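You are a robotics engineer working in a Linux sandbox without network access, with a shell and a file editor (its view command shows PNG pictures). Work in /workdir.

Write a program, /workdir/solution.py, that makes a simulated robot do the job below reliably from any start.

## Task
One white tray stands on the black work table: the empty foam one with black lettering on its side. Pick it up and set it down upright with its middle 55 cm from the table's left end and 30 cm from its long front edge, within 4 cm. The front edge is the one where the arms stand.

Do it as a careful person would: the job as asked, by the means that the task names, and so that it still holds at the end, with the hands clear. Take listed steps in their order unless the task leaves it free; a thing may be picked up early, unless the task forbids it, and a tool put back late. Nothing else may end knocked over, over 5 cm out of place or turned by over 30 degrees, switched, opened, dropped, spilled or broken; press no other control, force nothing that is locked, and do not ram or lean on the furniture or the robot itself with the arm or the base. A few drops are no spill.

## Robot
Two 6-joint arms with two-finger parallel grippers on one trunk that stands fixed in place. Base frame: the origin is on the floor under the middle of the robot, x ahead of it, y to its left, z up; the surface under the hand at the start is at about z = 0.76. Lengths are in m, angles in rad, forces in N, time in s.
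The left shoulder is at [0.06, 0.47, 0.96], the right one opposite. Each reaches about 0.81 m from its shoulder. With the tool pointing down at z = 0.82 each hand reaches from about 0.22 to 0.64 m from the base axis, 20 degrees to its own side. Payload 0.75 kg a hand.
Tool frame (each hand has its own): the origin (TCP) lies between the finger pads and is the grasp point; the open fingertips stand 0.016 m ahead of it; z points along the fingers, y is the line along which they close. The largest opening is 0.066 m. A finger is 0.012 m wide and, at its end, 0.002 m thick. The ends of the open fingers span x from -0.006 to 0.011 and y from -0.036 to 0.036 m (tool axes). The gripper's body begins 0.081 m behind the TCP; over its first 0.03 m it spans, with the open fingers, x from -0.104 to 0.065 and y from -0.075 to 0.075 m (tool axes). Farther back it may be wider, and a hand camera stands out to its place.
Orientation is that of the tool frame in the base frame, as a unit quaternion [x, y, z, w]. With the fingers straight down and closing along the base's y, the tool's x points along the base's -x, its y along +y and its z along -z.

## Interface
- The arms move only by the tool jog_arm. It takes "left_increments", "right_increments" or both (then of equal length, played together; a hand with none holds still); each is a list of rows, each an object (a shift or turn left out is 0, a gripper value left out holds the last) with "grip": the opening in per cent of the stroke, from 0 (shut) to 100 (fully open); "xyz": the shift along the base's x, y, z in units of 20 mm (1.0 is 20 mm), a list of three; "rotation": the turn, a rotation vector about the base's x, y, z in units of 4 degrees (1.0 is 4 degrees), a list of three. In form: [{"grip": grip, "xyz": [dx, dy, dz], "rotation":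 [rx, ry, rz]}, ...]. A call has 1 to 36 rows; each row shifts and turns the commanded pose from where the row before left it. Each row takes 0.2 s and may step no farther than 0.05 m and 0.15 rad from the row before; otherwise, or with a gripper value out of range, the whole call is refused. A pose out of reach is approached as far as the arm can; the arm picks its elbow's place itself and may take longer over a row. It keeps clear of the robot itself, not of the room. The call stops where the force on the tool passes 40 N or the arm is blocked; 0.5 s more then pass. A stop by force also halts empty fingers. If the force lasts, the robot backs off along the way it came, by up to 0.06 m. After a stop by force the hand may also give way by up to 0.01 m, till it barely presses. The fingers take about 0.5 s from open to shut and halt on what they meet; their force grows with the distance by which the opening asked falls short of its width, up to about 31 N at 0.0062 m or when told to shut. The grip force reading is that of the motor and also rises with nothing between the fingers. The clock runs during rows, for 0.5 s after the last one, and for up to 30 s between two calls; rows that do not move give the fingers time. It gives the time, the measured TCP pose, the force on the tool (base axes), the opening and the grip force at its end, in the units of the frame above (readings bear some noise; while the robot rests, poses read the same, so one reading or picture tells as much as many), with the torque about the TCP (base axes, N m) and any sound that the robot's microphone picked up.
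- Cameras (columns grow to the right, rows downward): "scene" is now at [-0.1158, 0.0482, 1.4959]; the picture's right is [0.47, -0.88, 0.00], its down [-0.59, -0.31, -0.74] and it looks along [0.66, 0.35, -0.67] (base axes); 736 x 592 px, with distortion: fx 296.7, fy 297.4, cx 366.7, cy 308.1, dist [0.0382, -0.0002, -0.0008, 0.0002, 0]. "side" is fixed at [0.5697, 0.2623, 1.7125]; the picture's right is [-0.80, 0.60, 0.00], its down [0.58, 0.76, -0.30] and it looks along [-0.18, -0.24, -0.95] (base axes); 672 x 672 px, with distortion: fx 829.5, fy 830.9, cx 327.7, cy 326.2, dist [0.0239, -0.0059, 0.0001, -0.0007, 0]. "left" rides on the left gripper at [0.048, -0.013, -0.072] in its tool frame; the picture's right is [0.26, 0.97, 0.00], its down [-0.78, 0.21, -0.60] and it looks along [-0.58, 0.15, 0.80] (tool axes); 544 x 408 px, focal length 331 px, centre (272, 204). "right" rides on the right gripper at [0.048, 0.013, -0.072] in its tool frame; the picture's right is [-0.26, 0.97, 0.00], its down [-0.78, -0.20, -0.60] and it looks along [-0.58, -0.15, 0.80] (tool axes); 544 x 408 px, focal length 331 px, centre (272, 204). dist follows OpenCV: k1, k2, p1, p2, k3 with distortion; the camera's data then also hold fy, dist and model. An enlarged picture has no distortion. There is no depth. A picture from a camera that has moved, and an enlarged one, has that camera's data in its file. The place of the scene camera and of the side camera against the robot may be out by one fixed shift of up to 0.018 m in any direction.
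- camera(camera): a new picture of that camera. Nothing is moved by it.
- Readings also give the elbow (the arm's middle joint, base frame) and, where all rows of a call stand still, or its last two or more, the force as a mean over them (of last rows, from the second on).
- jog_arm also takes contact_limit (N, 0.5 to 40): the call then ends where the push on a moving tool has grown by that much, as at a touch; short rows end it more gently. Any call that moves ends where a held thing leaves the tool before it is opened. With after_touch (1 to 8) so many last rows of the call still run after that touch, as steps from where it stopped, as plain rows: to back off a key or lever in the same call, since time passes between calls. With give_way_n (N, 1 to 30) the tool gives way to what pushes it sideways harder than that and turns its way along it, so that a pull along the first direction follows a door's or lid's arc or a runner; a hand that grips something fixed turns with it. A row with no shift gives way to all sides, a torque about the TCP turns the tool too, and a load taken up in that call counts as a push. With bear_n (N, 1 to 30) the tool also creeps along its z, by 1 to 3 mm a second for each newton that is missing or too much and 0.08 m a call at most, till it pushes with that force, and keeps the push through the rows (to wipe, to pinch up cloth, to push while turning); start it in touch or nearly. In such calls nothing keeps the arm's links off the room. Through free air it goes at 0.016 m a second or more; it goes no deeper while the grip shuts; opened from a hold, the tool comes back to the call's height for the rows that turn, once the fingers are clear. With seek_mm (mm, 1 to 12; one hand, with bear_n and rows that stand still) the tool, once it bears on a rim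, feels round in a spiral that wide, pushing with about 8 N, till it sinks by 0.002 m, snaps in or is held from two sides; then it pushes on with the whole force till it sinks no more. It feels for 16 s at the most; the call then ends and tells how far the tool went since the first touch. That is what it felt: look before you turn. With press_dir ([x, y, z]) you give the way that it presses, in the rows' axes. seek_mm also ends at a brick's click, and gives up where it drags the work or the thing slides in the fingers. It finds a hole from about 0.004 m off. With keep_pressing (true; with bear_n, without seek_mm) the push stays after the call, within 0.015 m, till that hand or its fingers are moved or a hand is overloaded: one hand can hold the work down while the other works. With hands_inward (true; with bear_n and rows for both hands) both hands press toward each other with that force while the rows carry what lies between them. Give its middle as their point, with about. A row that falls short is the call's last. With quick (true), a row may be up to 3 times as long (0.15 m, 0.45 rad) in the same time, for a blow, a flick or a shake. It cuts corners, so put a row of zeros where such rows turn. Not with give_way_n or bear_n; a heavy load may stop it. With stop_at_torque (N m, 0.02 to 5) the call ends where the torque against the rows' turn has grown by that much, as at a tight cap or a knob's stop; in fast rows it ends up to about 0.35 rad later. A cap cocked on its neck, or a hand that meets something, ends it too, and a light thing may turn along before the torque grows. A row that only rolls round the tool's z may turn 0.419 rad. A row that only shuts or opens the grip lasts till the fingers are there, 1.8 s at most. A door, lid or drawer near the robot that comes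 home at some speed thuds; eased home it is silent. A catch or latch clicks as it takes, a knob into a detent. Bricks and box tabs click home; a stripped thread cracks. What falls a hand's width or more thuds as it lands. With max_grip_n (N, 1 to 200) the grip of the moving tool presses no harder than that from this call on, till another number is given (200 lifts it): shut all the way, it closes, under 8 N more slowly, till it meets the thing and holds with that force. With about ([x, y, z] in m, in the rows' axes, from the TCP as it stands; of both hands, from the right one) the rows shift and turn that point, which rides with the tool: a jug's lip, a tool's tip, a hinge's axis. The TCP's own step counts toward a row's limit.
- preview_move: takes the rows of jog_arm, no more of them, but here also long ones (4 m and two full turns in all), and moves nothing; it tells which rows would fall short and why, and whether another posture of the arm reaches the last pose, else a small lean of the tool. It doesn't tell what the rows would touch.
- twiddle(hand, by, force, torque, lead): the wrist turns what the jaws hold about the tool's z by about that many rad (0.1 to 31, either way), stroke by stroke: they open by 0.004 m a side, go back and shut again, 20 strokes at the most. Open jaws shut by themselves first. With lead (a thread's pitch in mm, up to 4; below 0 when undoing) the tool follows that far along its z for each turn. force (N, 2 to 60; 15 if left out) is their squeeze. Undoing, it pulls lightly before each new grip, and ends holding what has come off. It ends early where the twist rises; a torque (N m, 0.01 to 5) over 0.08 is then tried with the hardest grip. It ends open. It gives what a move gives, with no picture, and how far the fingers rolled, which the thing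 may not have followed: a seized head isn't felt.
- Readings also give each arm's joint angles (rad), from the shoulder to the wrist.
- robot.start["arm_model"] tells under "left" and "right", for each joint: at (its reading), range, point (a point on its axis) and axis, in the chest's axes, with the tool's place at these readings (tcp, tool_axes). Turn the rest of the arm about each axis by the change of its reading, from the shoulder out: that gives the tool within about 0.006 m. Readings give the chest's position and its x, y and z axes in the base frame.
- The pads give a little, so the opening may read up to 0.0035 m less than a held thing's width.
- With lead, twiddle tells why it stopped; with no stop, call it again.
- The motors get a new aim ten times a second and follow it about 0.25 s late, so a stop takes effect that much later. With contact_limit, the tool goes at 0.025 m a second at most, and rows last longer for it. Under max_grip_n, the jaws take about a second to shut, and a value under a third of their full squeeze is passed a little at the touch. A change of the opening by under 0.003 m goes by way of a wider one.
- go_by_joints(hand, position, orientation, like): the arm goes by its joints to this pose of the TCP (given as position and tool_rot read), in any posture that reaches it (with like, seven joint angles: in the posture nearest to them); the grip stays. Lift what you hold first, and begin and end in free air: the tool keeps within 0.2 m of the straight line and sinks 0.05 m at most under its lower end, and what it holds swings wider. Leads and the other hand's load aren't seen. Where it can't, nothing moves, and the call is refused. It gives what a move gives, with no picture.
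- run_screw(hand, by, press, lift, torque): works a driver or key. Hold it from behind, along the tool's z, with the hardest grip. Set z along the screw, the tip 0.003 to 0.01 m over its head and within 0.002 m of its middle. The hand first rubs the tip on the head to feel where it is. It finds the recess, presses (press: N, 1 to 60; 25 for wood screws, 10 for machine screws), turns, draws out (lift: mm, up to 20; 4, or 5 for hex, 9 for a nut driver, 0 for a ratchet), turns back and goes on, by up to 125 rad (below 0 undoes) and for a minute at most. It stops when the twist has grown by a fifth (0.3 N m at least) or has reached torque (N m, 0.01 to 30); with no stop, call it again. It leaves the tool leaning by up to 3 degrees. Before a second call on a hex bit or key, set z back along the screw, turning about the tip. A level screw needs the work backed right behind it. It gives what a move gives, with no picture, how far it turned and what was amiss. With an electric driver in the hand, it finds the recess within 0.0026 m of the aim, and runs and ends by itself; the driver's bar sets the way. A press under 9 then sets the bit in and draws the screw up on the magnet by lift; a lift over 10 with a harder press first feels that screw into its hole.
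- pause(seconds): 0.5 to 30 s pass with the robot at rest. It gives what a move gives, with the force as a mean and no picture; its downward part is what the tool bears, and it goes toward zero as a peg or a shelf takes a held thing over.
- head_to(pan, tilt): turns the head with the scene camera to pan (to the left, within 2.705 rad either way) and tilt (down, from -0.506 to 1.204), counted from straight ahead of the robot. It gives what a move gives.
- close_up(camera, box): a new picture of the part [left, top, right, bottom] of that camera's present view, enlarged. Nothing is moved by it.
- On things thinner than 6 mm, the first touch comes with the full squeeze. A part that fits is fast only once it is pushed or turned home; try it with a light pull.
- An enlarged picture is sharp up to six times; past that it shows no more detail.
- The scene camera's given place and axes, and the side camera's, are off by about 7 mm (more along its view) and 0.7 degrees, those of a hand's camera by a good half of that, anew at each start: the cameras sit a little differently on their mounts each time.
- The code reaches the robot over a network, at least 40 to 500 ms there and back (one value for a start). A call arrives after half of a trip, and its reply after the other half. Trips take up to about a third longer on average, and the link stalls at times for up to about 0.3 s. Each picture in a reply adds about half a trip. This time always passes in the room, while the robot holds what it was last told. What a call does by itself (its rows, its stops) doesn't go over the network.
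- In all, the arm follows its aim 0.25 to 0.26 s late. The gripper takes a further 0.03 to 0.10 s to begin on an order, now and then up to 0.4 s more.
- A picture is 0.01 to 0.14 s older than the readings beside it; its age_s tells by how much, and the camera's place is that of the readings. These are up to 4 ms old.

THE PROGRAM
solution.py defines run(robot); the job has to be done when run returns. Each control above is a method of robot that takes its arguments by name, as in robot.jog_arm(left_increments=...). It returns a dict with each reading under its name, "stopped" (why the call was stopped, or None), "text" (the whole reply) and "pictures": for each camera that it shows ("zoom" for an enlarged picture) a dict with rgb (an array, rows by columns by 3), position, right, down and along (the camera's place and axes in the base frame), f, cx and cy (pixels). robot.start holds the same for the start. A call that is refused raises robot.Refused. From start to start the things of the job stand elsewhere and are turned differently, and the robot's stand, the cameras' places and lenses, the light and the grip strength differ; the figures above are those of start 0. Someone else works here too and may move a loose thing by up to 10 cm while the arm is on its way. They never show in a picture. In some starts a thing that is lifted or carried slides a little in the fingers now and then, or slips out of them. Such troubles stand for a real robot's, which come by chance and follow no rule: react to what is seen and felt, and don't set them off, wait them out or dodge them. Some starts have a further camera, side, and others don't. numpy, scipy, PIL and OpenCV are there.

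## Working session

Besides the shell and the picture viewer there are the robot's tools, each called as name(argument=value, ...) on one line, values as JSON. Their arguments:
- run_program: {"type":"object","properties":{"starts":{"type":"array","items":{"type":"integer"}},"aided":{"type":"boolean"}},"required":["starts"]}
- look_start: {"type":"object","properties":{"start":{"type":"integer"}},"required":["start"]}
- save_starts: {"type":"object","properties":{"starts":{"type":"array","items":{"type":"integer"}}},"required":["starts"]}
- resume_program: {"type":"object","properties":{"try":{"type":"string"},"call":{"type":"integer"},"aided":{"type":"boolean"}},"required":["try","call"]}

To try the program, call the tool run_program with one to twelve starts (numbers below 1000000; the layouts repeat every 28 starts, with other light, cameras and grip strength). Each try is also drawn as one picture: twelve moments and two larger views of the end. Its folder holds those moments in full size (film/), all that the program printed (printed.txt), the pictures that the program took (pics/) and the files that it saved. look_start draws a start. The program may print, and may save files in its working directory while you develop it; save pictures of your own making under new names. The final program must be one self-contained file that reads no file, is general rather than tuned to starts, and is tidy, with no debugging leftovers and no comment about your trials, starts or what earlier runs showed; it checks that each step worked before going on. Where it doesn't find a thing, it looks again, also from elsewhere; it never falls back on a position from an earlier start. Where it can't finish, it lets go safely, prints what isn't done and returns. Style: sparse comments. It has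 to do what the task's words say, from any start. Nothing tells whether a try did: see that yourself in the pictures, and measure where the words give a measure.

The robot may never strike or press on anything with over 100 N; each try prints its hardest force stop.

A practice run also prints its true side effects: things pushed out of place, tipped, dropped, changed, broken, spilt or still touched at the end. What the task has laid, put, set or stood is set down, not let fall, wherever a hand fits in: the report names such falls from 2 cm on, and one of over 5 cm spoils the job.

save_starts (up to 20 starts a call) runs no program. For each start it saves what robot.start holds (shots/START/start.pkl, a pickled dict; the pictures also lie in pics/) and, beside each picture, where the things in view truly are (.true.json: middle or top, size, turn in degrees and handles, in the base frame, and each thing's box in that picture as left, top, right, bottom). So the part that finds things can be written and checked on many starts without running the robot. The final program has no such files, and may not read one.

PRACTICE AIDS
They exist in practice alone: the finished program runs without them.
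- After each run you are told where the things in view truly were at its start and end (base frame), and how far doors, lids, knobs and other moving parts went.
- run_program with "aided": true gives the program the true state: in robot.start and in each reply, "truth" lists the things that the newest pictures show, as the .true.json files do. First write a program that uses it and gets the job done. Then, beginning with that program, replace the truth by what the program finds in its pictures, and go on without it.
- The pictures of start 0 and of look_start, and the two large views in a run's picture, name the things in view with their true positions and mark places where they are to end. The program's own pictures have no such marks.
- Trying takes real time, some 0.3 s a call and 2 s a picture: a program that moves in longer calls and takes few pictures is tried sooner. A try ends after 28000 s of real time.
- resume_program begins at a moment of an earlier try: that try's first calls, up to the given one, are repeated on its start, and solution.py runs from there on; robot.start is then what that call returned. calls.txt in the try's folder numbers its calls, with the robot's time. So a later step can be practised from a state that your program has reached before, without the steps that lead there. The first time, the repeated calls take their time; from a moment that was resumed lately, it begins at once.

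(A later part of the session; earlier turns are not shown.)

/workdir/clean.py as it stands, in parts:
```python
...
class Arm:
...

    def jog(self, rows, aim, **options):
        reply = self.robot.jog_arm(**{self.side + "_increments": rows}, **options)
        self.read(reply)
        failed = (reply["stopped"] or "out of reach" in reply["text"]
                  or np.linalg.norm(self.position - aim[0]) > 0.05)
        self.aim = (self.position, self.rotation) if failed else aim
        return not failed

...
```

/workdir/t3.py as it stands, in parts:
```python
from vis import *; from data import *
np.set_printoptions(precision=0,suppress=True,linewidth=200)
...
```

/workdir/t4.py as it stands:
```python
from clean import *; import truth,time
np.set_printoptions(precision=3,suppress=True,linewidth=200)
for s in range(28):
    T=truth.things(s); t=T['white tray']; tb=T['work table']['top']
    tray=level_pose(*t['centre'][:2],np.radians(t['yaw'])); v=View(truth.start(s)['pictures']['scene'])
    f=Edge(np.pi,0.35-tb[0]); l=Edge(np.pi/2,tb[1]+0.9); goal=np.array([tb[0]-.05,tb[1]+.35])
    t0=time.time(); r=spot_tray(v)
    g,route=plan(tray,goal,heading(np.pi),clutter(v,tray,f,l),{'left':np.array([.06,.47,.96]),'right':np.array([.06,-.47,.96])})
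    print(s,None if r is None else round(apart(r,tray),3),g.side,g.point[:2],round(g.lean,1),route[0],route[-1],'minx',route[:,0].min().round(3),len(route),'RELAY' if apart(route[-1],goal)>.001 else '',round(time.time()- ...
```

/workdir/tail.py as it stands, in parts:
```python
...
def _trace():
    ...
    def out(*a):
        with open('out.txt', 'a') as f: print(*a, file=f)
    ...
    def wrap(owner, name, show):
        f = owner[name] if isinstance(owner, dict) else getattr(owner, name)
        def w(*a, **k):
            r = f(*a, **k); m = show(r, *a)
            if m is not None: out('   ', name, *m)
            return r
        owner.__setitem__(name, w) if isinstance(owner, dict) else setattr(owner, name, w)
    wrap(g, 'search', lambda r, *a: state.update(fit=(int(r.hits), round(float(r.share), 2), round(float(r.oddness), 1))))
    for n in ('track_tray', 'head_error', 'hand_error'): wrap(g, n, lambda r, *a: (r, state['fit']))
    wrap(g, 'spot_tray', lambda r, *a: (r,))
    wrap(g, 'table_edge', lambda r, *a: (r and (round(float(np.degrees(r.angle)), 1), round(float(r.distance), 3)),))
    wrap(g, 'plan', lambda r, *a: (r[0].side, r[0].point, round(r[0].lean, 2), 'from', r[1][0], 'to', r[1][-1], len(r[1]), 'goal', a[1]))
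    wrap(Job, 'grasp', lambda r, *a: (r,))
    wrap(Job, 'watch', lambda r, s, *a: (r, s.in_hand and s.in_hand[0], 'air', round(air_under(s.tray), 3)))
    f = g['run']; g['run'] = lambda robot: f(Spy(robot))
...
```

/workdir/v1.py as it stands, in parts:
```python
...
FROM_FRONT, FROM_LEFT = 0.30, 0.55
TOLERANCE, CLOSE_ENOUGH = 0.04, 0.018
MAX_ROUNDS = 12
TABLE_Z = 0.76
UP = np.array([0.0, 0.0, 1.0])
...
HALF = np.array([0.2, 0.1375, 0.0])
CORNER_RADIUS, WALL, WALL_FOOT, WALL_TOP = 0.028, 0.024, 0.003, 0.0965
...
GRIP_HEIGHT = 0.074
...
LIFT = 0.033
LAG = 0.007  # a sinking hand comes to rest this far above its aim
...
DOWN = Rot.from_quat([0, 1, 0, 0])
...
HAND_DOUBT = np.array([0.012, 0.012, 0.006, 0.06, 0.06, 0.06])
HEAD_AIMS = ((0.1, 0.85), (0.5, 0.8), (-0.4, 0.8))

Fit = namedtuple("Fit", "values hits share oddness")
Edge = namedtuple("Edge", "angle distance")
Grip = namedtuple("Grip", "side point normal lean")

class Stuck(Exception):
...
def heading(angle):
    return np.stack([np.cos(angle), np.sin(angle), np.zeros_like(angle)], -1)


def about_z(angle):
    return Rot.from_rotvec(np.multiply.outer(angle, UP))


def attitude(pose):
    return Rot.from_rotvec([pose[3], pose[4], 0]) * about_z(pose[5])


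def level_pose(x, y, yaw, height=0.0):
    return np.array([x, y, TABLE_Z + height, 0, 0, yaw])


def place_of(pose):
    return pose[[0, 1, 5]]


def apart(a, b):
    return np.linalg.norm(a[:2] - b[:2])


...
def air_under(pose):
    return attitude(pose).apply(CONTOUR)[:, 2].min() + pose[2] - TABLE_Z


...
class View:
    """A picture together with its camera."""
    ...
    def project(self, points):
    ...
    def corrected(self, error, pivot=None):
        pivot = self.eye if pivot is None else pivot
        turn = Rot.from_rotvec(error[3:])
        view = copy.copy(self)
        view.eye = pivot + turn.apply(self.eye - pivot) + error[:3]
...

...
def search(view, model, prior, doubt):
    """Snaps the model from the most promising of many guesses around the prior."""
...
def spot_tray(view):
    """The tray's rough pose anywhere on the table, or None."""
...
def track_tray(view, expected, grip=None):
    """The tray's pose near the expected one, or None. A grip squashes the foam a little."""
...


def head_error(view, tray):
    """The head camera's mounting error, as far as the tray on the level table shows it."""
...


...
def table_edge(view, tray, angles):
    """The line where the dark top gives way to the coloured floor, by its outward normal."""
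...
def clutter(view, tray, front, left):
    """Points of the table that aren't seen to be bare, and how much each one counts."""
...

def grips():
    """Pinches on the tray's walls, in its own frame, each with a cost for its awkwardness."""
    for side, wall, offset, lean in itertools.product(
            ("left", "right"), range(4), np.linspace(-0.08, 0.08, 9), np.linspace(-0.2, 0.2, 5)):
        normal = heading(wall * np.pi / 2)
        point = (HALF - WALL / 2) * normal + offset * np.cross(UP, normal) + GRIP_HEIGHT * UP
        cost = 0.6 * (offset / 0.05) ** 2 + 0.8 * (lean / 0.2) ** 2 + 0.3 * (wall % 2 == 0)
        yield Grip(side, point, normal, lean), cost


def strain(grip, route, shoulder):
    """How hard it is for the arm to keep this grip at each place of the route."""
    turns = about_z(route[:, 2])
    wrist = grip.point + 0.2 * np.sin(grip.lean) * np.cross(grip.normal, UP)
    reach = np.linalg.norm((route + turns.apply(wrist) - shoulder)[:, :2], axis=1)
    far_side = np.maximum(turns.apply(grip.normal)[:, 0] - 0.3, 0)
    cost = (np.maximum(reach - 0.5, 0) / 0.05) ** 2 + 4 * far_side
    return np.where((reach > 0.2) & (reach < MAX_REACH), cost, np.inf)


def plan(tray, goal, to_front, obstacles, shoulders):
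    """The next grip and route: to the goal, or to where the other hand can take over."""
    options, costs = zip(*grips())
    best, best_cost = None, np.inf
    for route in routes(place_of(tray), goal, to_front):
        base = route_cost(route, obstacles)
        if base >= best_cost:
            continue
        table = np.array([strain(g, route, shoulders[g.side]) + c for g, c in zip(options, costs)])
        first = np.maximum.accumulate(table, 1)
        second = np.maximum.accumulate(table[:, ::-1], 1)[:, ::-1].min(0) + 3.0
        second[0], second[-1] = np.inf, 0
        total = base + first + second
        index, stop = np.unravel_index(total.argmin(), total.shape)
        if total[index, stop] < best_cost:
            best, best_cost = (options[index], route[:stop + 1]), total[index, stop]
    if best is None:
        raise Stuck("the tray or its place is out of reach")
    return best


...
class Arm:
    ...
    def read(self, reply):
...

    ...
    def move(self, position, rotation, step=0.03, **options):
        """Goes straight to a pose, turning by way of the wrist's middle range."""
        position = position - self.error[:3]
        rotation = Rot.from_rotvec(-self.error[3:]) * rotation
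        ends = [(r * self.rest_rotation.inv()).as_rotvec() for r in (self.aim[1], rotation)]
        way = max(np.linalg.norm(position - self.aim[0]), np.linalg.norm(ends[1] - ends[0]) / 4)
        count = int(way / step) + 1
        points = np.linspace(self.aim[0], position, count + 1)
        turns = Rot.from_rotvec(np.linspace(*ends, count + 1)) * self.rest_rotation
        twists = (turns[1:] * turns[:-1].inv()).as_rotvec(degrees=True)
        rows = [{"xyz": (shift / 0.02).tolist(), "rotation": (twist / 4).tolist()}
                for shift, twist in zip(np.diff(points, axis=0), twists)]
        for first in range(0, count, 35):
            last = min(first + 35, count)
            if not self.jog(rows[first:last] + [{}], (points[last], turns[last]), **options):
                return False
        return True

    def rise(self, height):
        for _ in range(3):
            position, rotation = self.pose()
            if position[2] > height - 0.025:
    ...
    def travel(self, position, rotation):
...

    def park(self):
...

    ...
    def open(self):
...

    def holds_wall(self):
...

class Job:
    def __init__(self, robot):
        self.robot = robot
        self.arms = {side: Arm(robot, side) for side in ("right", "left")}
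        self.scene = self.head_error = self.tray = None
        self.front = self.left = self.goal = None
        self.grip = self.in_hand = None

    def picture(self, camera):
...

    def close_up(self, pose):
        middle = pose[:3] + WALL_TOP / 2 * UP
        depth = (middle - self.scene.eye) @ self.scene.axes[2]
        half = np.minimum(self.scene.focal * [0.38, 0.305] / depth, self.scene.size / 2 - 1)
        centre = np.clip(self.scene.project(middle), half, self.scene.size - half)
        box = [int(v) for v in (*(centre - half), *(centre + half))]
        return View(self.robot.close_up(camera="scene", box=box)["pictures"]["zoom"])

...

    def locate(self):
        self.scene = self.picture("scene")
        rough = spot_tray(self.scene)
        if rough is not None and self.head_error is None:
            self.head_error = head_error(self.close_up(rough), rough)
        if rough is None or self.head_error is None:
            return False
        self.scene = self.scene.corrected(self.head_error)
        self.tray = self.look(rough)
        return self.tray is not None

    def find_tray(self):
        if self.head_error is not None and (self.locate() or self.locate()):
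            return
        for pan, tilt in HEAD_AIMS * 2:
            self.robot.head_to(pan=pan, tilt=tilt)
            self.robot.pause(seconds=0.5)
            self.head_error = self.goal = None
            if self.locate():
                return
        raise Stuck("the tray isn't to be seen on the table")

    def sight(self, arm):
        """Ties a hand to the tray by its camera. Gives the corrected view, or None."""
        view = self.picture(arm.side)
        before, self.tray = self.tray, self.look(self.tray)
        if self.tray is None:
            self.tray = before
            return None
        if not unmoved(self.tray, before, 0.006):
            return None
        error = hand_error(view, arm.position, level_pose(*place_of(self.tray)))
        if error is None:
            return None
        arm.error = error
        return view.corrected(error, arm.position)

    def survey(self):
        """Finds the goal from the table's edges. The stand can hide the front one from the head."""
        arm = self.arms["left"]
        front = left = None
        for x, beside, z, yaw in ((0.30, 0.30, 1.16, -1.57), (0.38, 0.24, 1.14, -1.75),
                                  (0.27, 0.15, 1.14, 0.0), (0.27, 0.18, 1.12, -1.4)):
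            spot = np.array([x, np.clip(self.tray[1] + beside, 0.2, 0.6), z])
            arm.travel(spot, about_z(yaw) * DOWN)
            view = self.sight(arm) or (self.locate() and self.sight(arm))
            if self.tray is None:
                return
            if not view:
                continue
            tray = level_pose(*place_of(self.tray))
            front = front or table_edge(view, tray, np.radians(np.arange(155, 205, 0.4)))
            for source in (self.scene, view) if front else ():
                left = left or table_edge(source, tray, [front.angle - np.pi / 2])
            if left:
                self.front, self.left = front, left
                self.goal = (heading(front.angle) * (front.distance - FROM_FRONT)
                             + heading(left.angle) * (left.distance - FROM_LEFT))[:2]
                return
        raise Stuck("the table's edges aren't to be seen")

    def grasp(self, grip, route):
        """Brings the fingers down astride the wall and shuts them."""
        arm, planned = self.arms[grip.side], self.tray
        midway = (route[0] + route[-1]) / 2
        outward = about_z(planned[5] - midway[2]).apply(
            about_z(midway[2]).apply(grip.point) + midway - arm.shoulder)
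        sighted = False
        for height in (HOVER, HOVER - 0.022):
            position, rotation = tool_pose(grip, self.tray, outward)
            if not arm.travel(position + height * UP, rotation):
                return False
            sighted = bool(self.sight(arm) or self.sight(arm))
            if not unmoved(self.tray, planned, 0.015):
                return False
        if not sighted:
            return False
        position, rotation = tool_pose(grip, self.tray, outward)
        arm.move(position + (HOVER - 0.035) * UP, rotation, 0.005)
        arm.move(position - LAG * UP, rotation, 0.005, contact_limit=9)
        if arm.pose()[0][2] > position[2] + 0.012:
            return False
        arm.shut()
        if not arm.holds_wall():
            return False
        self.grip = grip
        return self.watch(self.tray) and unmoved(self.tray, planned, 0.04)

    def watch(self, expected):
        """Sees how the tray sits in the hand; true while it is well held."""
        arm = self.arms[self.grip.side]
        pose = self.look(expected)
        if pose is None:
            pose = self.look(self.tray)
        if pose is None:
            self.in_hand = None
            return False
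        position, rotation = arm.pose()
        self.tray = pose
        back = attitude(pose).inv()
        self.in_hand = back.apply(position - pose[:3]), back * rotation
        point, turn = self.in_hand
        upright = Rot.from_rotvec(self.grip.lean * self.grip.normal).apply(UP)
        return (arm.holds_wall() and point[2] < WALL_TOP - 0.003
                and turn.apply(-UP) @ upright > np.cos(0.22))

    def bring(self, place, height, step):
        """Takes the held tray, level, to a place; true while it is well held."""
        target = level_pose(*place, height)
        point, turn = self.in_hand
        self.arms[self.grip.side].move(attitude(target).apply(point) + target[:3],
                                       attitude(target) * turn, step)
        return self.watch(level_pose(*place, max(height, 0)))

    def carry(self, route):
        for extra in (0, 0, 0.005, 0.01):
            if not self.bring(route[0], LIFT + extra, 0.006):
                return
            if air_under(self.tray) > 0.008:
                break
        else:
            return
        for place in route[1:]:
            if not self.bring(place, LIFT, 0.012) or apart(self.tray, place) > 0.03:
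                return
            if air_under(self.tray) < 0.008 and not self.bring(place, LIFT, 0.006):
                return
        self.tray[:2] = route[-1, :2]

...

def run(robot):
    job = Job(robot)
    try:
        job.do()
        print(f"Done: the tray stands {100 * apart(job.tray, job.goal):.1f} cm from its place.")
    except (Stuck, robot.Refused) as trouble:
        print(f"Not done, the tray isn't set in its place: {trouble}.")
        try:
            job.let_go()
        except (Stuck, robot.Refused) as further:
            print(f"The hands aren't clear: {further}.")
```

```bash
cd /workdir && cp v1.py clean.py && python - <<'E'
s=open('clean.py').read()
def swap(a,b,new):
    global s
    i=s.index(a); j=s.index(b,i); s=s[:i]+new+s[j:]
swap('def grips():','def strain','''def grips(caution):
    """Pinches on the tray's walls, in its own frame, each with a cost for its awkwardness."""
    for side, wall, part, lean in itertools.product(
            ("left", "right"), range(4), np.linspace(-1, 1, 7), np.linspace(-0.2, 0.2, 5)):
        normal = heading(wall * np.pi / 2)
        offset = part * HALF / 3 * np.cross(UP, normal)
        point = (HALF - WALL / 2) * normal + offset + GRIP_HEIGHT * UP
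        cost = 0.7 * offset @ offset / 0.05 ** 2 + 0.8 * (lean / 0.2) ** 2 + 0.3 * (wall % 2 == 0)
        yield Grip(side, point, normal, lean), caution * cost


''')
s=s.replace("def plan(tray, goal, to_front, obstacles, shoulders):","def plan(tray, goal, to_front, obstacles, shoulders, failed):")
s=s.replace("""    options, costs = zip(*grips())
""","""    options, costs = zip(*grips(1 + len(failed) / 2))
    costs = [cost + sum(f.side == g.side and f.normal @ g.normal > 0.5 for f in failed)
             for g, cost in zip(options, costs)]
""")
swap('    def survey(self):','    def grasp(','''    def survey(self):
        """Finds the goal from the table's edges. The stand can hide the front one from the head."""
        arm, findings = self.arms["left"], []
        for x, beside, z, yaw in SURVEY_SPOTS:
            spot = np.array([x, np.clip(self.tray[1] + beside, 0.2, 0.6), z])
            arm.travel(spot, about_z(yaw) * DOWN)
            view = self.sight(arm) or (self.locate() and self.sight(arm))
            if not view:
                continue
            tray = level_pose(*place_of(self.tray))
            front = table_edge(view, tray, np.radians(np.arange(155, 205, 0.4)))
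            left = front and (table_edge(self.scene, self.scene_tray, [front.angle - np.pi / 2])
                              or table_edge(view, tray, [front.angle - np.pi / 2]))
            if not left:
                continue
            goal = (heading(front.angle) * (front.distance - FROM_FRONT)
                    + heading(left.angle) * (left.distance - FROM_LEFT))[:2]
            alike = [other for other in findings if apart(other, goal) < 0.015]
            if alike:
                self.front, self.left, self.goal = front, left, np.mean([goal, *alike], axis=0)
                return
            findings.append(goal)

''')
swap('    def watch(self','def run(','''    def watch(self, expected):
        """Sees how the tray sits in the hand; true while it is well held."""
        arm = self.arms[self.grip.side]
        pose = self.look(expected)
        if pose is None:
            pose = self.look(self.tray)
        if pose is None:
            self.in_hand = None
            return False
        position, rotation = arm.pose()
        back = attitude(pose).inv()
        point = back.apply(position - pose[:3])
        self.tray, self.in_hand = pose, (point, back * arm.droop() * rotation)
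        upright = Rot.from_rotvec(self.grip.lean * self.grip.normal).apply(UP)
        return (arm.holds_wall() and point[2] < WALL_TOP - 0.003
                and (back * rotation).apply(-UP) @ upright > np.cos(0.22))

    def bring(self, place, height, step):
        """Takes the held tray, level, to a place; true while it is well held."""
        target = level_pose(*place, height)
        point, turn = self.in_hand
        self.arms[self.grip.side].move(attitude(target).apply(point) + target[:3],
                                       attitude(target) * turn, step)
        return self.watch(level_pose(*place, max(height - 0.008, 0)))

    def carry(self, route):
        """Lifts the tray and takes it along the route, low over the table."""
        for place in route:
            for extra in (0, 0.003, 0.009, 0.015):
                if not self.bring(place, LIFT + extra, 0.009) or apart(self.tray, place) > 0.03:
                    return False
                if air_under(self.tray) > 0.009:
                    break
            else:
                return False
        self.set_down(route[-1])
        return True

    def is_down(self):
        return self.in_hand and self.tray[2] < TABLE_Z + 0.005

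    def set_down(self, place):
        arm = self.arms[self.grip.side]
        for press in (0, 0.006, 0.012):
            if arm.width < 0.005 or self.is_down():
                return
            if self.in_hand is None:
                position, rotation = arm.pose()
                position[2] = TABLE_Z + GRIP_HEIGHT - LAG
                arm.move(position, rotation, 0.005)
                return
            self.bring(place, -LAG - press, 0.005)

    def let_go(self):
        if self.grip:
            self.set_down(place_of(self.tray))
        self.grip = self.in_hand = None
        for arm in self.arms.values():
            arm.open()
            arm.park()

    def do(self):
        shoulders = {side: arm.shoulder for side, arm in self.arms.items()}
        failed = []
        for _ in range(MAX_ROUNDS):
            self.take_stock()
            if apart(self.tray, self.goal) < CLOSE_ENOUGH:
                break
            obstacles = clutter(self.scene, self.scene_tray, self.front, self.left)
            grip, route = plan(self.tray, self.goal, heading(self.front.angle), obstacles,
                               shoulders, failed)
            if not (self.grasp(grip, route) and self.carry(route)):
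                failed.append(grip)
        else:
            self.take_stock()
        if apart(self.tray, self.goal) > TOLERANCE:
            raise Stuck("it couldn't be brought there")
        if np.hypot(*self.tray[3:5]) > 0.08:
            raise Stuck("it doesn't stand level")


''')
swap('    def locate(self):','    def sight(','''    def locate(self):
        """Looks for the tray anywhere in the head's view."""
        scene = self.picture("scene")
        rough = spot_tray(scene)
        if rough is None:
            return False
        if self.head_error is None:
            self.head_error = head_error(self.close_up(scene, rough), rough)
        if self.head_error is None:
            return False
        scene = scene.corrected(self.head_error)
        tray = track_tray(self.close_up(scene, rough).corrected(self.head_error), rough)
        if tray is not None:
            self.scene, self.scene_tray, self.tray = scene, tray, tray
        return tray is not None

    def take_stock(self):
        """Draws the hands back, then finds the tray and its place."""
        self.let_go()
        if self.goal is not None and (self.locate() or self.locate()):
            return
        for pan, tilt in HEAD_AIMS * 2:
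            self.robot.head_to(pan=pan, tilt=tilt)
            self.robot.pause(seconds=0.5)
            self.head_error = None
            surveyed = self.locate() and self.survey()
            self.let_go()
            if surveyed and (self.locate() or self.locate()):
                return
        raise Stuck("the tray or the table's edges aren't to be seen")

''')
s=s.replace('''                return
            findings.append(goal)

''','''                return True
            findings.append(goal)
        return False

''')
swap('    def close_up(self','    def locate(','''    def close_up(self, scene, pose):
        middle = pose[:3] + WALL_TOP / 2 * UP
        depth = (middle - scene.eye) @ scene.axes[2]
        half = np.minimum(scene.focal * [0.38, 0.305] / depth, scene.size / 2 - 1)
        centre = np.clip(scene.project(middle), half, scene.size - half)
        box = [int(v) for v in (*(centre - half), *(centre + half))]
        return View(self.robot.close_up(camera="scene", box=box)["pictures"]["zoom"])

    def look(self, expected):
        view = self.close_up(self.scene, expected).corrected(self.head_error)
        return track_tray(view, expected, self.grip)

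''')
s=s.replace("self.scene = self.head_error = self.tray = None","self.scene = self.scene_tray = self.head_error = self.tray = None")
s=s.replace('''HEAD_AIMS = ((0.1, 0.85), (0.5, 0.8), (-0.4, 0.8))
''','''HEAD_AIMS = ((0.1, 0.85), (0.5, 0.8), (-0.4, 0.8))
# Where the left hand looks for the front edge: x, way to the left of the tray, z and yaw.
SURVEY_SPOTS = ((0.30, 0.30, 1.16, -1.57), (0.35, 0.26, 1.14, -1.65), (0.27, 0.22, 1.13, -1.4),
                (0.38, 0.32, 1.16, -1.8), (0.27, 0.15, 1.14, 0.0))
''')
open('clean.py','w').write(s)
E
sed -i 's/,{.left.:np.array(\[.06,.47,.96\]),.right.:np.array(\[.06,-.47,.96\])})/,{"left":np.array([.06,.47,.96]),"right":np.array([.06,-.47,.96])},[])/' t4.py
python t4.py; sed -i 's/from vis import/from clean import/' t3.py; python t3.py; cat clean.py tail.py > solution.py
```

```text
0 0.008 left [0.188 0.031] -0.1 [0.537 0.204 1.518] [ 0.5   -0.05   1.518] minx 0.5 7  0.5
1 0.021 right [0.044 0.126] 0.1 [0.458 0.105 2.985] [ 0.5   -0.15   2.985] minx 0.458 8  0.7
2 0.023 left [0.188 0.015] 0.0 [0.509 0.172 1.676] [ 0.47  -0.058  1.676] minx 0.47 7 RELAY 0.8
3 None left [-0.188 -0.046] -0.1 [ 0.507  0.135 -1.257] [ 0.5   -0.15  -1.257] minx 0.46 9  0.8
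4 0.009 left [0.188 0.046] -0.1 [0.481 0.183 1.763] [ 0.5   -0.15   1.763] minx 0.46 10  0.8
5 0.008 right [-0.188  0.031] 0.1 [0.406 0.176 1.536] [ 0.5   -0.15   1.885] minx 0.406 10  0.7
6 0.006 right [ 0.188 -0.031] 0.1 [ 0.465  0.099 -1.501] [ 0.55  -0.2   -1.152] minx 0.465 8  0.6
7 0.017 right [ 0.188 -0.015] 0.0 [ 0.427  0.084 -1.501] [ 0.5   -0.15  -1.501] minx 0.427 7  0.6
8 0.021 left [-0.188 -0.046] -0.1 [ 0.536  0.096 -1.344] [ 0.5   -0.15  -1.344] minx 0.5 6  0.6
9 0.009 right [-0.188 -0.031] -0.1 [ 0.567 -0.004  0.   ] [ 0.55 -0.15  0.  ] minx 0.55 5  0.6
10 0.011 right [ 0.188 -0.031] 0.1 [ 0.471  0.08  -1.571] [ 0.55  -0.2   -1.222] minx 0.471 8  1.0
11 0.023 left [0.188 0.046] -0.1 [0.434 0.198 2.286] [ 0.5   -0.15   1.937] minx 0.434 9  0.8
12 0.014 left [0.188 0.   ] 0.0 [0.451 0.089 3.107] [ 0.5   -0.05   2.409] minx 0.451 6  0.6
13 0.013 left [0.188 0.015] 0.0 [0.599 0.177 1.728] [ 0.47  -0.057  1.728] minx 0.47 9 RELAY 1.0
14 0.006 left [-0.    -0.126] 0.0 [0.43  0.182 2.845] [ 0.447 -0.008  3.244] minx 0.43 5 RELAY 0.9
15 0.009 left [-0.188  0.   ] 0.0 [ 0.423  0.087 -0.279] [ 0.5   -0.05  -0.977] minx 0.423 6  0.9
16 0.007 right [ 0.188 -0.046] 0.1 [ 0.401  0.175 -1.414] [ 0.5   -0.15  -1.065] minx 0.401 9  0.8
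17 0.016 right [ 0.188 -0.031] 0.1 [ 0.524  0.124 -1.885] [ 0.5   -0.2   -1.536] minx 0.5 9  0.9
18 0.009 left [-0.188  0.046] 0.1 [ 0.465  0.145 -0.105] [ 0.5   -0.15  -0.454] minx 0.46 9  0.9
19 0.467 right [ 0.188 -0.046] 0.1 [ 0.433  0.159 -1.379] [ 0.5   -0.15  -1.379] minx 0.433 8  0.8
20 0.013 right [-0.188  0.015] 0.1 [0.424 0.087 1.745] [ 0.5   -0.15   1.745] minx 0.424 7  0.8
21 0.02 right [-0.188  0.031] 0.1 [0.441 0.145 1.431] [ 0.5  -0.2   1.78] minx 0.441 9  0.9
22 0.011 right [0.188 0.046] -0.2 [ 0.482  0.128 -3.124] [ 0.55  -0.15  -3.124] minx 0.47 10  1.0
23 0.001 right [-0.188  0.   ] 0.0 [0.467 0.125 0.855] [ 0.5   -0.15   1.553] minx 0.46 9  0.8
24 0.014 right [-0.188  0.046] 0.2 [0.414 0.202 1.693] [ 0.5   -0.15   2.042] minx 0.414 10  0.8
25 0.009 right [-0.188 -0.015] 0.0 [0.416 0.082 0.297] [ 0.5   -0.2    0.297] minx 0.416 7  0.7
26 0.008 left [0.188 0.046] -0.1 [0.522 0.158 1.745] [ 0.5   -0.15   1.745] minx 0.46 11  1.0
27 0.011 right [-0.188  0.015] 0.0 [0.472 0.117 1.187] [ 0.5   -0.15   1.885] minx 0.46 9  0.6
start 4
 hand[ 0 4 -1 2 -1 -2] hover [ -2 -6 0 0 0 1] w 0.0239 6.7 up 0.023 2 lift [ -5 -6 0 0 2 0] carry 0.04 2 0.0236
 hand[ -2 1 -1 1 1 -1] hover [ -1 -6 0 0 0 0] w 0.0236 6.2 up 0.014 4 lift [ 2 0 -5 4 0 1] carry 0.017 4 0.0236
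 hand[ 1 3 -1 2 -1 -2] hover [ -2 -6 0 0 0 1] w 0.0236 10.2 up 0.025 2 lift [ -4 -6 0 0 2 1] carry 0.041 1 0.0232
 hand[ -1 1 0 1 1 -1] hover [ -1 -5 0 0 0 1] w 0.0232 10.2 up 0.017 4 lift [ 3 1 -6 3 1 1] carry 0.023 3 0.0232
 hand[ 0 1 0 1 1 -2] hover [ -2 -5 0 0 0 1] w 0.0232 15.9 up 0.022 3 lift [ 4 2 -9 2 0 0] carry 0.027 2 0.0232
end [ -2 -6 0 0 0 1] 
start 5
 hand[ 0 6 -2 3 1 1] hover [ 2 6 0 0 0 0] w 0.0238 8.4 up 0.022 4 lift [ -3 7 -1 0 5 0] carry 0.035 3 0.0235
 hand[ -6 2 -2 1 2 1] hover [ 2 6 0 0 0 0] w 0.0235 6.9 up 0.026 2 lift [ 6 11 -5 1 -1 0] carry 0.031 1 0.0235
 hand[ 0 4 -2 3 1 1] hover [ 2 6 0 0 0 0] w 0.0238 9.9 up 0.02 5 lift [ -3 8 0 2 5 0] carry 0.031 4 0.0235
 hand[ -5 3 -2 1 3 1] hover [ 2 6 0 0 0 0] w 0.0235 9.7 up 0.027 2 lift [ 7 11 -6 1 -1 0] carry 0.033 1 0.0235
 hand[ -6 2 -2 1 3 1] hover [ 2 6 0 0 0 0] w 0.0231 15.0 up 0.029 1 lift [ 8 13 -8 0 -1 1] carry 0.035 0 0.0231
end [ 2 6 0 0 0 0] 
start 6
 hand[ -2 -1 0 -1 5 1] hover [ 1 -3 0 0 0 0] w 0.0257 4.8 up 0.012 6 lift [ -5 -4 -1 -1 5 0] carry 0.021 9 0.0235
 hand[ -8 -1 -2 -1 3 2] hover [ 1 -3 0 0 0 -1] w 0.0244 7.4 up 0.013 4 lift [ 5 3 -5 4 -1 0] carry 0.019 4 0.0242
 hand[ -1 -1 0 -1 6 2] hover [ 1 -3 0 0 0 0] w 0.0251 10.0 up 0.014 6 lift [ -6 -5 -1 -2 6 0] carry 0.025 8 0.0234
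 hand[ -8 0 -2 -1 3 2] hover [ 1 -3 0 0 0 0] w 0.0241 9.5 up 0.023 2 lift [ 5 2 -6 3 -2 0] carry 0.028 2 0.0235
 hand[ -8 -1 -2 -1 3 2] hover [ 1 -4 0 0 0 -1] w 0.0239 15.4 up 0.026 1 lift [ 6 3 -8 2 -1 0] carry 0.032 1 0.0233
end [ 1 -3 0 0 0 0] 
start 13
 hand[ -1 11 -4 6 -1 4] hover [ 6 8 -1 0 0 0] w 0.0238 7.5 up 0.016 2 lift [ 3 9 -1 2 2 0] carry 0.042 1 0.0235
 hand[ -3 10 0 2 1 4] hover [ 6 8 -1 0 0 0] w 0.026 5.2 up 0.012 4 lift [ 10 14 -6 4 0 0] carry 0.014 4 0.0243
 hand[ 2 10 -4 7 0 3] hover [ 6 8 -1 0 0 0] w 0.0235 9.7 up 0.014 3 lift [ 2 10 -1 2 3 0] carry 0.041 2 0.0235
 hand[ -3 10 0 2 0 4] hover [ 6 8 -1 0 0 0] w 0.0255 9.6 up 0.012 4 lift [ 10 15 -6 4 0 1] carry 0.015 5 0.024
 hand[ -3 10 0 2 0 4] hover [ 5 8 -1 0 0 0] w 0.025 15.5 up 0.012 4 lift [ 13 17 -9 4 -1 0] carry 0.014 4 0.0235
end [ 6 8 -1 0 0 0] 
start 14
 hand[ -2 -9 0 -2 0 0] hover [ -16 4 -1 0 0 0] w 0.024 7.8 up 0.028 1 lift [ -12 7 -5 0 1 0] carry 0.045 1 0.0238
 hand[ -6 -5 1 -2 0 -1] hover [ -16 4 -1 0 0 0] w 0.0235 8.3 up 0.022 3 lift [ -19 6 -1 1 3 0] carry 0.028 3 0.0235
 hand[ -2 -10 0 -2 0 0] hover [ -16 4 -1 0 0 0] w 0.0238 9.7 up 0.03 1 lift [ -12 6 -5 -1 0 0] carry 0.044 1 0.0235
 hand[ -4 -3 1 -2 0 -1] hover [ -15 4 -1 0 0 0] w 0.0235 10.0 up 0.024 3 lift [ -18 6 -2 1 3 0] carry 0.031 2 0.0232
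 hand[ -6 -4 1 -2 0 0] hover [ -15 4 -1 0 0 0] w 0.0232 15.1 up 0.029 1 lift [ -18 6 -2 2 2 0] carry 0.033 1 0.0232
end [ -16 4 -1 0 0 0] 
start 16
 hand[ -8 -5 1 -2 -2 2] hover [ 1 6 0 0 0 0] w 0.0236 7.3 up 0.019 4 lift [ -3 7 -1 1 4 0] carry 0.031 3 0.0239
 hand[ 5 -6 0 -1 -2 2] hover [ 1 6 0 0 0 0] w 0.0239 6.9 up 0.025 2 lift [ 4 12 -4 2 -1 0] carry 0.031 2 0.0239
 hand[ -6 -4 1 -2 -2 1] hover [ 1 7 0 0 0 0] w 0.0236 9.6 up 0.001 0 lift [ 0 6 -1 -1 1 -1] carry 0.012 1 0.0232
 hand[ 4 -7 0 -1 -1 2] hover [ 1 6 0 0 0 0] w 0.0236 9.7 up 0.02 0 lift [ 5 11 -6 1 -1 1] carry 0.026 0 0.0232
 hand[ 4 -5 1 -1 -2 2] hover [ 1 6 0 0 0 0] w 0.0232 15.9 up 0.033 0 lift [ 6 13 -8 1 -1 0] carry 0.039 0 0.0232
end [ 1 7 0 0 0 0] 
start 18
 hand[ -8 7 -3 1 5 -1] hover [ 4 2 0 0 0 0] w 0.0237 5.7 up 0.021 2 lift [ 7 5 -3 1 0 0] carry 0.04 2 0.0237
 hand[ 6 12 -4 5 3 -1] hover [ 4 2 1 0 0 0] w 0.0241 7.7 up 0.013 4 lift [ -1 3 1 1 5 1] carry 0.016 5 0.0237
 hand[ -6 7 -3 1 5 -1] hover [ 3 3 0 0 0 0] w 0.0234 9.8 up 0.023 2 lift [ 7 6 -5 1 1 0] carry 0.04 1 0.0234
 hand[ 6 10 -4 5 3 -1] hover [ 4 2 1 0 0 0] w 0.0239 10.1 up 0.015 5 lift [ -1 3 -1 1 6 0] carry 0.017 5 0.0234
 hand[ 5 10 -3 5 2 -1] hover [ 4 2 0 0 0 0] w 0.0237 15.0 up 0.015 5 lift [ -1 4 -1 1 6 0] carry 0.017 5 0.0231
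end [ 4 3 0 0 0 1] 
start 19
 hand[ 3 3 -1 1 0 2] hover [ -2 9 0 0 0 1] w 0.0235 6.7 up 0.023 2 lift [ -4 8 -1 0 2 0] carry 0.038 2 0.0235
 hand[ -1 3 0 1 0 2] hover [ -2 9 -1 0 0 0] w 0.0238 6.8 up 0.015 5 lift [ 2 16 -5 5 0 1] carry 0.017 5 0.024
 hand[ 3 3 -1 2 0 2] hover [ -1 9 0 0 0 0] w 0.0235 11.0 up 0.021 3 lift [ -4 9 -1 1 3 0] carry 0.038 1 0.0233
 hand[ -1 3 0 1 0 2] hover [ -1 8 -1 0 0 0] w 0.0235 10.8 up 0.02 3 lift [ 3 16 -7 4 -1 0] carry 0.026 3 0.0233
 hand[ 0 3 0 1 0 2] hover [ -1 9 -1 0 0 0] w 0.0233 14.5 up 0.022 2 lift [ 3 17 -9 3 -1 1] carry 0.029 2 0.023
end [ -1 9 0 0 0 0] 
```

```bash
cd /workdir && python - <<'E'
s=open('clean.py').read()
s=s.replace('''    def jog(self, rows''','''    def droop(self):
        """The tilt by which the soft wrist falls short of its aim."""
        short = (self.aim[1] * self.rotation.inv()).as_rotvec()
        return Rot.from_rotvec(np.clip(short, -0.1, 0.1) * [1, 1, 0])

    def jog(self, rows''')
open('clean.py','w').write(s)
t=open('tail.py').read()
t=t.replace("'air', round(air_under(s.tray), 3)))","'air', round(air_under(s.tray), 3), 'z', round(s.tray[2]-TABLE_Z, 3), 'tilt', np.degrees(s.tray[3:5]).round(1), 'droop', s.arms[s.grip.side].droop().as_rotvec(degrees=True)[:2].round(1)))")
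t=t.replace("    wrap(Job, 'grasp'","    wrap(Job, 'carry', lambda r, *a: (r,))\n    wrap(Job, 'grasp'")
open('tail.py','w').write(t)
E
cat clean.py tail.py > solution.py; python -c "import solution"
```

```text
(no output)
```

run_program(starts=[13,2,22,4,5,6,7,8,9,10], aided=true)

```text
start 13: the program ran to its end; ended at 156 s after 86 calls; force stops 0; side effects: none; picture: runs/008_start13/film.png
truly, at the start (base frame, m): white tray middle [0.599, 0.177, 0.815], turned 99.0 degrees; work table top [0.6, -0.5, 0.76], turned -90.0 degrees
truly, at the end (base frame, m): white tray middle [0.552, -0.156, 0.815], turned 119.0 degrees; work table top [0.6, -0.5, 0.76], turned -90.0 degrees; spray bottle trigger middle [0.58, -0.711, 0.985], turned to -0.0 degrees (shut 0.0, open 20.0)
truly, parts that move: spray bottle trigger turns from 0 (shut) to 20 (open) degrees: -0 at the start, -0 to -0 on the way, -0 at the end
Done: the tray stands 0.4 cm from its place.

start 2: the program ran to its end; ended at 129 s after 74 calls; force stops 0; side effects: none; picture: runs/008_start2/film.png
truly, at the start (base frame, m): white tray middle [0.509, 0.172, 0.815], turned 96.0 degrees; work table top [0.6, -0.5, 0.76], turned -90.0 degrees
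truly, at the end (base frame, m): white tray middle [0.554, -0.153, 0.815], turned 115.0 degrees; work table top [0.6, -0.5, 0.76], turned -90.0 degrees
truly, parts that move: spray bottle trigger turns from 0 (shut) to 20 (open) degrees: -0 at the start, -0 to -0 on the way, -0 at the end
Done: the tray stands 0.3 cm from its place.

start 22: the program ran to its end; ended at 106 s after 72 calls; force stops 0; side effects: none; picture: runs/008_start22/film.png
truly, at the start (base frame, m): white tray middle [0.482, 0.128, 0.815], turned -179.0 degrees; work table top [0.6, -0.5, 0.76], turned -90.0 degrees
truly, at the end (base frame, m): white tray middle [0.552, -0.151, 0.815], turned -179.0 degrees; work table top [0.6, -0.5, 0.76], turned -90.0 degrees; spray bottle trigger middle [0.58, -0.711, 0.985], turned to -0.0 degrees (shut 0.0, open 20.0)
truly, parts that move: spray bottle trigger turns from 0 (shut) to 20 (open) degrees: -0 at the start, -0 to -0 on the way, -0 at the end
Done: the tray stands 0.3 cm from its place.

start 4: the program ran to its end; ended at 102 s after 72 calls; force stops 0; side effects: none; picture: runs/008_start4/film.png
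truly, at the start (base frame, m): white tray middle [0.481, 0.183, 0.815], turned 101.0 degrees; work table top [0.55, -0.5, 0.76], turned -90.0 degrees
truly, at the end (base frame, m): white tray middle [0.504, -0.153, 0.815], turned 101.0 degrees; work table top [0.55, -0.5, 0.76], turned -90.0 degrees
Done: the tray stands 0.1 cm from its place.

start 5: the program ran to its end; ended at 76 s after 55 calls; force stops 0; side effects: none; picture: runs/008_start5/film.png
truly, at the start (base frame, m): white tray middle [0.406, 0.176, 0.815], turned 88.0 degrees; work table top [0.55, -0.5, 0.76], turned -90.0 degrees; rinse water bottle middle [0.743, 0.25, 0.844], turned -90.0 degrees; lid middle [0.763, 0.04, 0.923], turned -110.0 degrees; ink bottle middle [0.763, 0.04, 0.844], turned -110.0 degrees
truly, at the end (base frame, m): white tray middle [0.502, -0.153, 0.815], turned 109.0 degrees; work table top [0.55, -0.5, 0.76], turned -90.0 degrees
truly, parts that move: emergency stop slides from 0 (shut) to 8 (open) mm: 0 at the start, 0 to 0 on the way, 0 at the end; right feed button slides from 0 (shut) to 4 (open) mm: -0 at the start, -0 to -0 on the way, -0 at the end; left feed button slides from 0 (shut) to 4 (open) mm: -0 at the start, -0 to -0 on the way, -0 at the end; load button slides from 0 (shut) to 4 (open) mm: -0 at the start, -0 to -0 on the way, -0 at the end
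Done: the tray stands 0.2 cm from its place.

start 6: the program ran to its end; ended at 78 s after 55 calls; force stops 0; side effects: none; picture: runs/008_start6/film.png
truly, at the start (base frame, m): white tray middle [0.465, 0.099, 0.815], turned -86.0 degrees; work table top [0.6, -0.55, 0.76], turned -90.0 degrees
truly, at the end (base frame, m): white tray middle [0.55, -0.199, 0.815], turned -65.0 degrees; work table top [0.6, -0.55, 0.76], turned -90.0 degrees
truly, parts that move: spray bottle trigger turns from 0 (shut) to 20 (open) degrees: -0 at the start, -0 to -0 on the way, -0 at the end; right feed button slides from 0 (shut) to 4 (open) mm: -0 at the start, -0 to -0 on the way, -0 at the end; emergency stop slides from 0 (shut) to 8 (open) mm: 0 at the start, 0 to 0 on the way, 0 at the end; left feed button slides from 0 (shut) to 4 (open) mm: -0 at the start, -0 to -0 on the way, -0 at the end; load button slides from 0 (shut) to 4 (open) mm: -0 at the start, -0 to -0 on the way, -0 at the end
Done: the tray stands 0.0 cm from its place.

start 7: the program ran to its end; ended at 77 s after 49 calls; force stops 0; side effects: none; picture: runs/008_start7/film.png
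truly, at the start (base frame, m): white tray middle [0.427, 0.084, 0.815], turned -86.0 degrees; work table top [0.55, -0.5, 0.76], turned -90.0 degrees
truly, at the end (base frame, m): white tray middle [0.502, -0.153, 0.815], turned -65.0 degrees; work table top [0.55, -0.5, 0.76], turned -90.0 degrees
truly, parts that move: right feed button slides from 0 (shut) to 4 (open) mm: -0 at the start, -0 to -0 on the way, -0 at the end; left feed button slides from 0 (shut) to 4 (open) mm: -0 at the start, -0 to -0 on the way, -0 at the end; load button slides from 0 (shut) to 4 (open) mm: -0 at the start, -0 to -0 on the way, -0 at the end; emergency stop slides from 0 (shut) to 8 (open) mm: 0 at the start, 0 to 0 on the way, 0 at the end; purge button slides from 0 (shut) to 4 (open) mm: -0 at the start, -0 to -0 on the way, -0 at the end; feed direction switch turns from 0 (shut) to 60 (open) degrees: 0 at the start, 0 to 0 on the way, 0 at the end
Done: the tray stands 0.3 cm from its place.

start 8: the program ran to its end; ended at 82 s after 53 calls; force stops 0; side effects: none; picture: runs/008_start8/film.png
truly, at the start (base frame, m): white tray middle [0.536, 0.096, 0.815], turned -77.0 degrees; work table top [0.55, -0.5, 0.76], turned -90.0 degrees
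truly, at the end (base frame, m): white tray middle [0.499, -0.153, 0.815], turned -77.0 degrees; work table top [0.55, -0.5, 0.76], turned -90.0 degrees; spray bottle trigger middle [0.53, -0.711, 0.985], turned to -0.0 degrees (shut 0.0, open 20.0)
truly, parts that move: spray bottle trigger turns from 0 (shut) to 20 (open) degrees: -0 at the start, -0 to -0 on the way, -0 at the end
Done: the tray stands 0.4 cm from its place.

start 9: the program ran to its end; ended at 64 s after 47 calls; force stops 0; side effects: none; picture: runs/008_start9/film.png
truly, at the start (base frame, m): white tray middle [0.567, -0.004, 0.815], turned 0.0 degrees; work table top [0.6, -0.5, 0.76], turned -90.0 degrees
truly, at the end (base frame, m): white tray middle [0.554, -0.154, 0.815], turned 0.0 degrees; work table top [0.6, -0.5, 0.76], turned -90.0 degrees; spray bottle trigger middle [0.58, -0.711, 0.985], turned to -0.0 degrees (shut 0.0, open 20.0)
truly, parts that move: spray bottle trigger turns from 0 (shut) to 20 (open) degrees: -0 at the start, -0 to -0 on the way, -0 at the end
Done: the tray stands 0.0 cm from its place.

start 10: the program ran to its end; ended at 92 s after 51 calls; force stops 0; side effects: none; picture: runs/008_start10/film.png
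truly, at the start (base frame, m): white tray middle [0.471, 0.08, 0.815], turned -90.0 degrees; work table top [0.6, -0.55, 0.76], turned -90.0 degrees; lid middle [0.791, 0.2, 0.923], turned -90.0 degrees; rinse water bottle middle [0.791, 0.2, 0.844], turned -90.0 degrees; sponge middle [0.65, -0.65, 0.776]; memory stick middle [0.843, -0.31, 0.764], turned -70.0 degrees; lid middle [0.811, -0.01, 0.923], turned -110.0 degrees
truly, at the end (base frame, m): white tray middle [0.551, -0.198, 0.815], turned -70.0 degrees; work table top [0.6, -0.55, 0.76], turned -90.0 degrees
truly, parts that move: emergency stop slides from 0 (shut) to 8 (open) mm: 0 at the start, 0 to 0 on the way, 0 at the end; right feed button slides from 0 (shut) to 4 (open) mm: -0 at the start, -0 to -0 on the way, -0 at the end; left feed button slides from 0 (shut) to 4 (open) mm: -0 at the start, -0 to -0 on the way, -0 at the end; load button slides from 0 (shut) to 4 (open) mm: -0 at the start, -0 to -0 on the way, -0 at the end
Done: the tray stands 0.1 cm from its place.
```

```bash
cd /workdir && cat > sm.sh <<'E'
#!/bin/bash
for d in "$@"; do echo "== $d"; python - $d <<'P'
import sys,re
L=open(sys.argv[1]+'/out.txt').read().split('\n'); o=[]
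for i,l in enumerate(L):
    l=re.sub(' +',' ',l).strip()
    if l.startswith('plan'): o.append('\n '+l+'\n  ')
    elif l.startswith('watch'):
        p=[x for x in L[:i] if not x.startswith('   ')][-1]
        m=re.search(r'\| T \[.*?, .*?, (.*?)\] \S+ (\S+) (\S+)',p)
        a=re.search(r'air (\S+)',l).group(1)
        o.append(('' if 'True' in l else 'F!')+(f'{1000*(float(m[1])-.815):.0f}/{1000*(float(m[3])-.76):.0f}/' if m else '')+f'{1000*float(a):.0f}')
    elif l.startswith(('grasp','carry')): o.append(l)
    elif 'None' in l: o.append('<'+l[:60]+'>')
    elif 'STOP' in l or 'NOTE' in l: o.append('<'+re.search('(STOP|NOTE).{0,70}',l)[0]+'>')
    elif l.startswith('table_edge'): o.append(l[11:])
print(' '.join(o))
P
done
E
chmod +x sm.sh; ./sm.sh runs/008_*
```

```text
== runs/008_start10
(180.6, -0.252) (90.6, 0.353) (180.6, -0.252) (90.6, 0.353) 
 plan right [-0.188 0.031 0.074] 0.1 from [0.471 0.088 1.577] to [ 0.554 -0.191 1.926] 8 goal [ 0.554 -0.191]
   0/0/-1 grasp True 7/0/4 13/10/17 13/10/15 16/13/17 18/14/18 17/14/17 20/17/18 31/26/26 35/32/31 0/0/-3 carry True
== runs/008_start13
(180.2, -0.259) (90.2, 0.406) (180.2, -0.258) (90.2, 0.406) 
 plan left [0.188 0.015 0.074] 0.0 from [0.606 0.188 1.728] to [ 0.479 -0.048 1.728] 9 goal [ 0.559 -0.142]
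   0/0/0 grasp True 6/-1/3 6/-1/4 7/-1/4 17/13/18 12/9/14 0/0/4 15/13/18 21/19/22 33/26/27 23/16/17 30/28/28 30/29/29 30/28/29 0/0/-1 carry True 
 plan right [0. 0.126 0.074] 0.0 from [ 0.477 -0.045 1.725] to [ 0.559 -0.142 2.074] 4 goal [ 0.559 -0.142]
   0/0/-2 grasp True 12/7/8 22/19/20 21/18/19 20/17/18 24/21/21 5/1/0 carry True
== runs/008_start2
(180.2, -0.261) (90.2, 0.406) (180.2, -0.261) (90.2, 0.406) 
 plan left [0.188 0.015 0.074] 0.0 from [0.519 0.182 1.667] to [ 0.482 -0.049 1.667] 7 goal [ 0.562 -0.142]
   0/0/-2 grasp True 16/12/12 25/22/23 36/29/30 33/32/28 35/34/31 36/34/33 35/33/32 2/0/-1 carry True 
 plan right [0. 0.126 0.074] 0.0 from [ 0.482 -0.046 1.665] to [ 0.562 -0.142 2.014] 4 goal [ 0.562 -0.142]
   0/0/-5 grasp True 9/-1/-2 18/8/10 20/17/16 22/18/14 23/20/17 3/0/-4 carry True
== runs/008_start22
(180.6, -0.26) (90.6, 0.402) (180.2, -0.261) (90.2, 0.406) 
 plan left [ 0.022 -0.126 0.074] -0.1 from [0.489 0.137 3.164] to [ 0.481 -0.003 3.164] 5 goal [ 0.562 -0.142]
   0/0/1 grasp True 13/8/10 20/17/21 33/26/27 32/31/32 33/32/33 1/0/1 carry True 
 plan right [0.188 0.015 0.074] 0.0 from [ 0.483 -0.002 3.162] to [ 0.562 -0.142 3.162] 5 goal [ 0.562 -0.142]
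   0/0/-2 grasp True 7/-1/0 17/12/13 19/18/18 22/21/21 25/24/23 40/34/32 0/0/-1 carry True
== runs/008_start4
(181.0, -0.201) (91.0, 0.381) (180.6, -0.204) (90.6, 0.384) 
 plan left [0.188 0. 0.074] 0.0 from [0.478 0.175 1.783] to [ 0.464 -0.065 1.783] 7 goal [ 0.505 -0.161]
   0/0/0 grasp True 19/14/16 26/23/25 37/32/31 34/32/33 34/34/34 35/34/35 35/35/34 0/0/-1 carry True 
 plan right [0. 0.126 0.074] 0.0 from [ 0.464 -0.063 1.784] to [ 0.505 -0.161 1.784] 4 goal [ 0.505 -0.161]
   0/0/-0 grasp True 11/6/9 19/16/19 22/20/22 22/20/21 2/0/-0 carry True
== runs/008_start5
(180.6, -0.206) (90.6, 0.4) (180.6, -0.206) (90.6, 0.4) 
 plan right [-0.188 0.031 0.074] 0.1 from [0.408 0.184 1.543] to [ 0.508 -0.145 1.892] 10 goal [ 0.508 -0.145]
   0/0/-0 grasp True 5/1/4 13/11/16 16/14/18 18/16/20 21/17/21 21/19/22 23/20/24 26/22/25 28/24/27 35/30/32 34/33/33 0/0/-1 carry True
== runs/008_start6
(179.8, -0.25) (89.8, 0.346) (179.8, -0.254) (89.8, 0.346) 
 plan right [-0.188 0.031 0.074] 0.1 from [0.466 0.094 1.642] to [ 0.551 -0.206 1.991] 8 goal [ 0.551 -0.206]
   0/0/1 grasp True 4/-1/2 5/-1/3 10/4/7 22/18/24 11/9/11 14/10/13 13/11/13 16/13/16 19/17/20 34/30/32 32/30/32 0/0/-2 carry True
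== runs/008_start7
(180.6, -0.221) (90.6, 0.384) (180.6, -0.221) (90.6, 0.384) 
 plan right [-0.188 0.015 0.074] 0.1 from [0.444 0.075 1.646] to [ 0.523 -0.16 1.995] 7 goal [ 0.523 -0.16 ]
   0/0/-1 grasp True 6/-1/3 15/13/17 16/12/16 15/11/14 18/14/17 18/15/17 22/17/20 34/28/30 0/0/-2 carry True
== runs/008_start8
(180.6, -0.192) (90.6, 0.41) (180.6, -0.196) (90.6, 0.41) 
 plan left [0.188 0.031 0.074] -0.1 from [0.529 0.114 1.807] to [ 0.495 -0.135 1.807] 9 goal [ 0.495 -0.135]
   0/0/-0 grasp True 9/-1/1 18/15/16 21/20/22 25/22/24 37/28/28 33/31/30 33/31/30 33/32/31 31/30/28 27/26/24 0/0/-1 carry True
== runs/008_start9
(180.2, -0.256) (90.2, 0.4) (180.2, -0.258) (90.2, 0.4) 
 plan right [-0.188 -0.031 0.074] -0.1 from [ 0.572 0.002 -0.002] to [ 0.558 -0.148 -0.002] 5 goal [ 0.558 -0.148]
   0/0/-0 grasp True 5/-1/1 10/6/7 19/18/19 12/11/13 16/14/16 19/19/19 22/21/21 1/0/0 carry True
```

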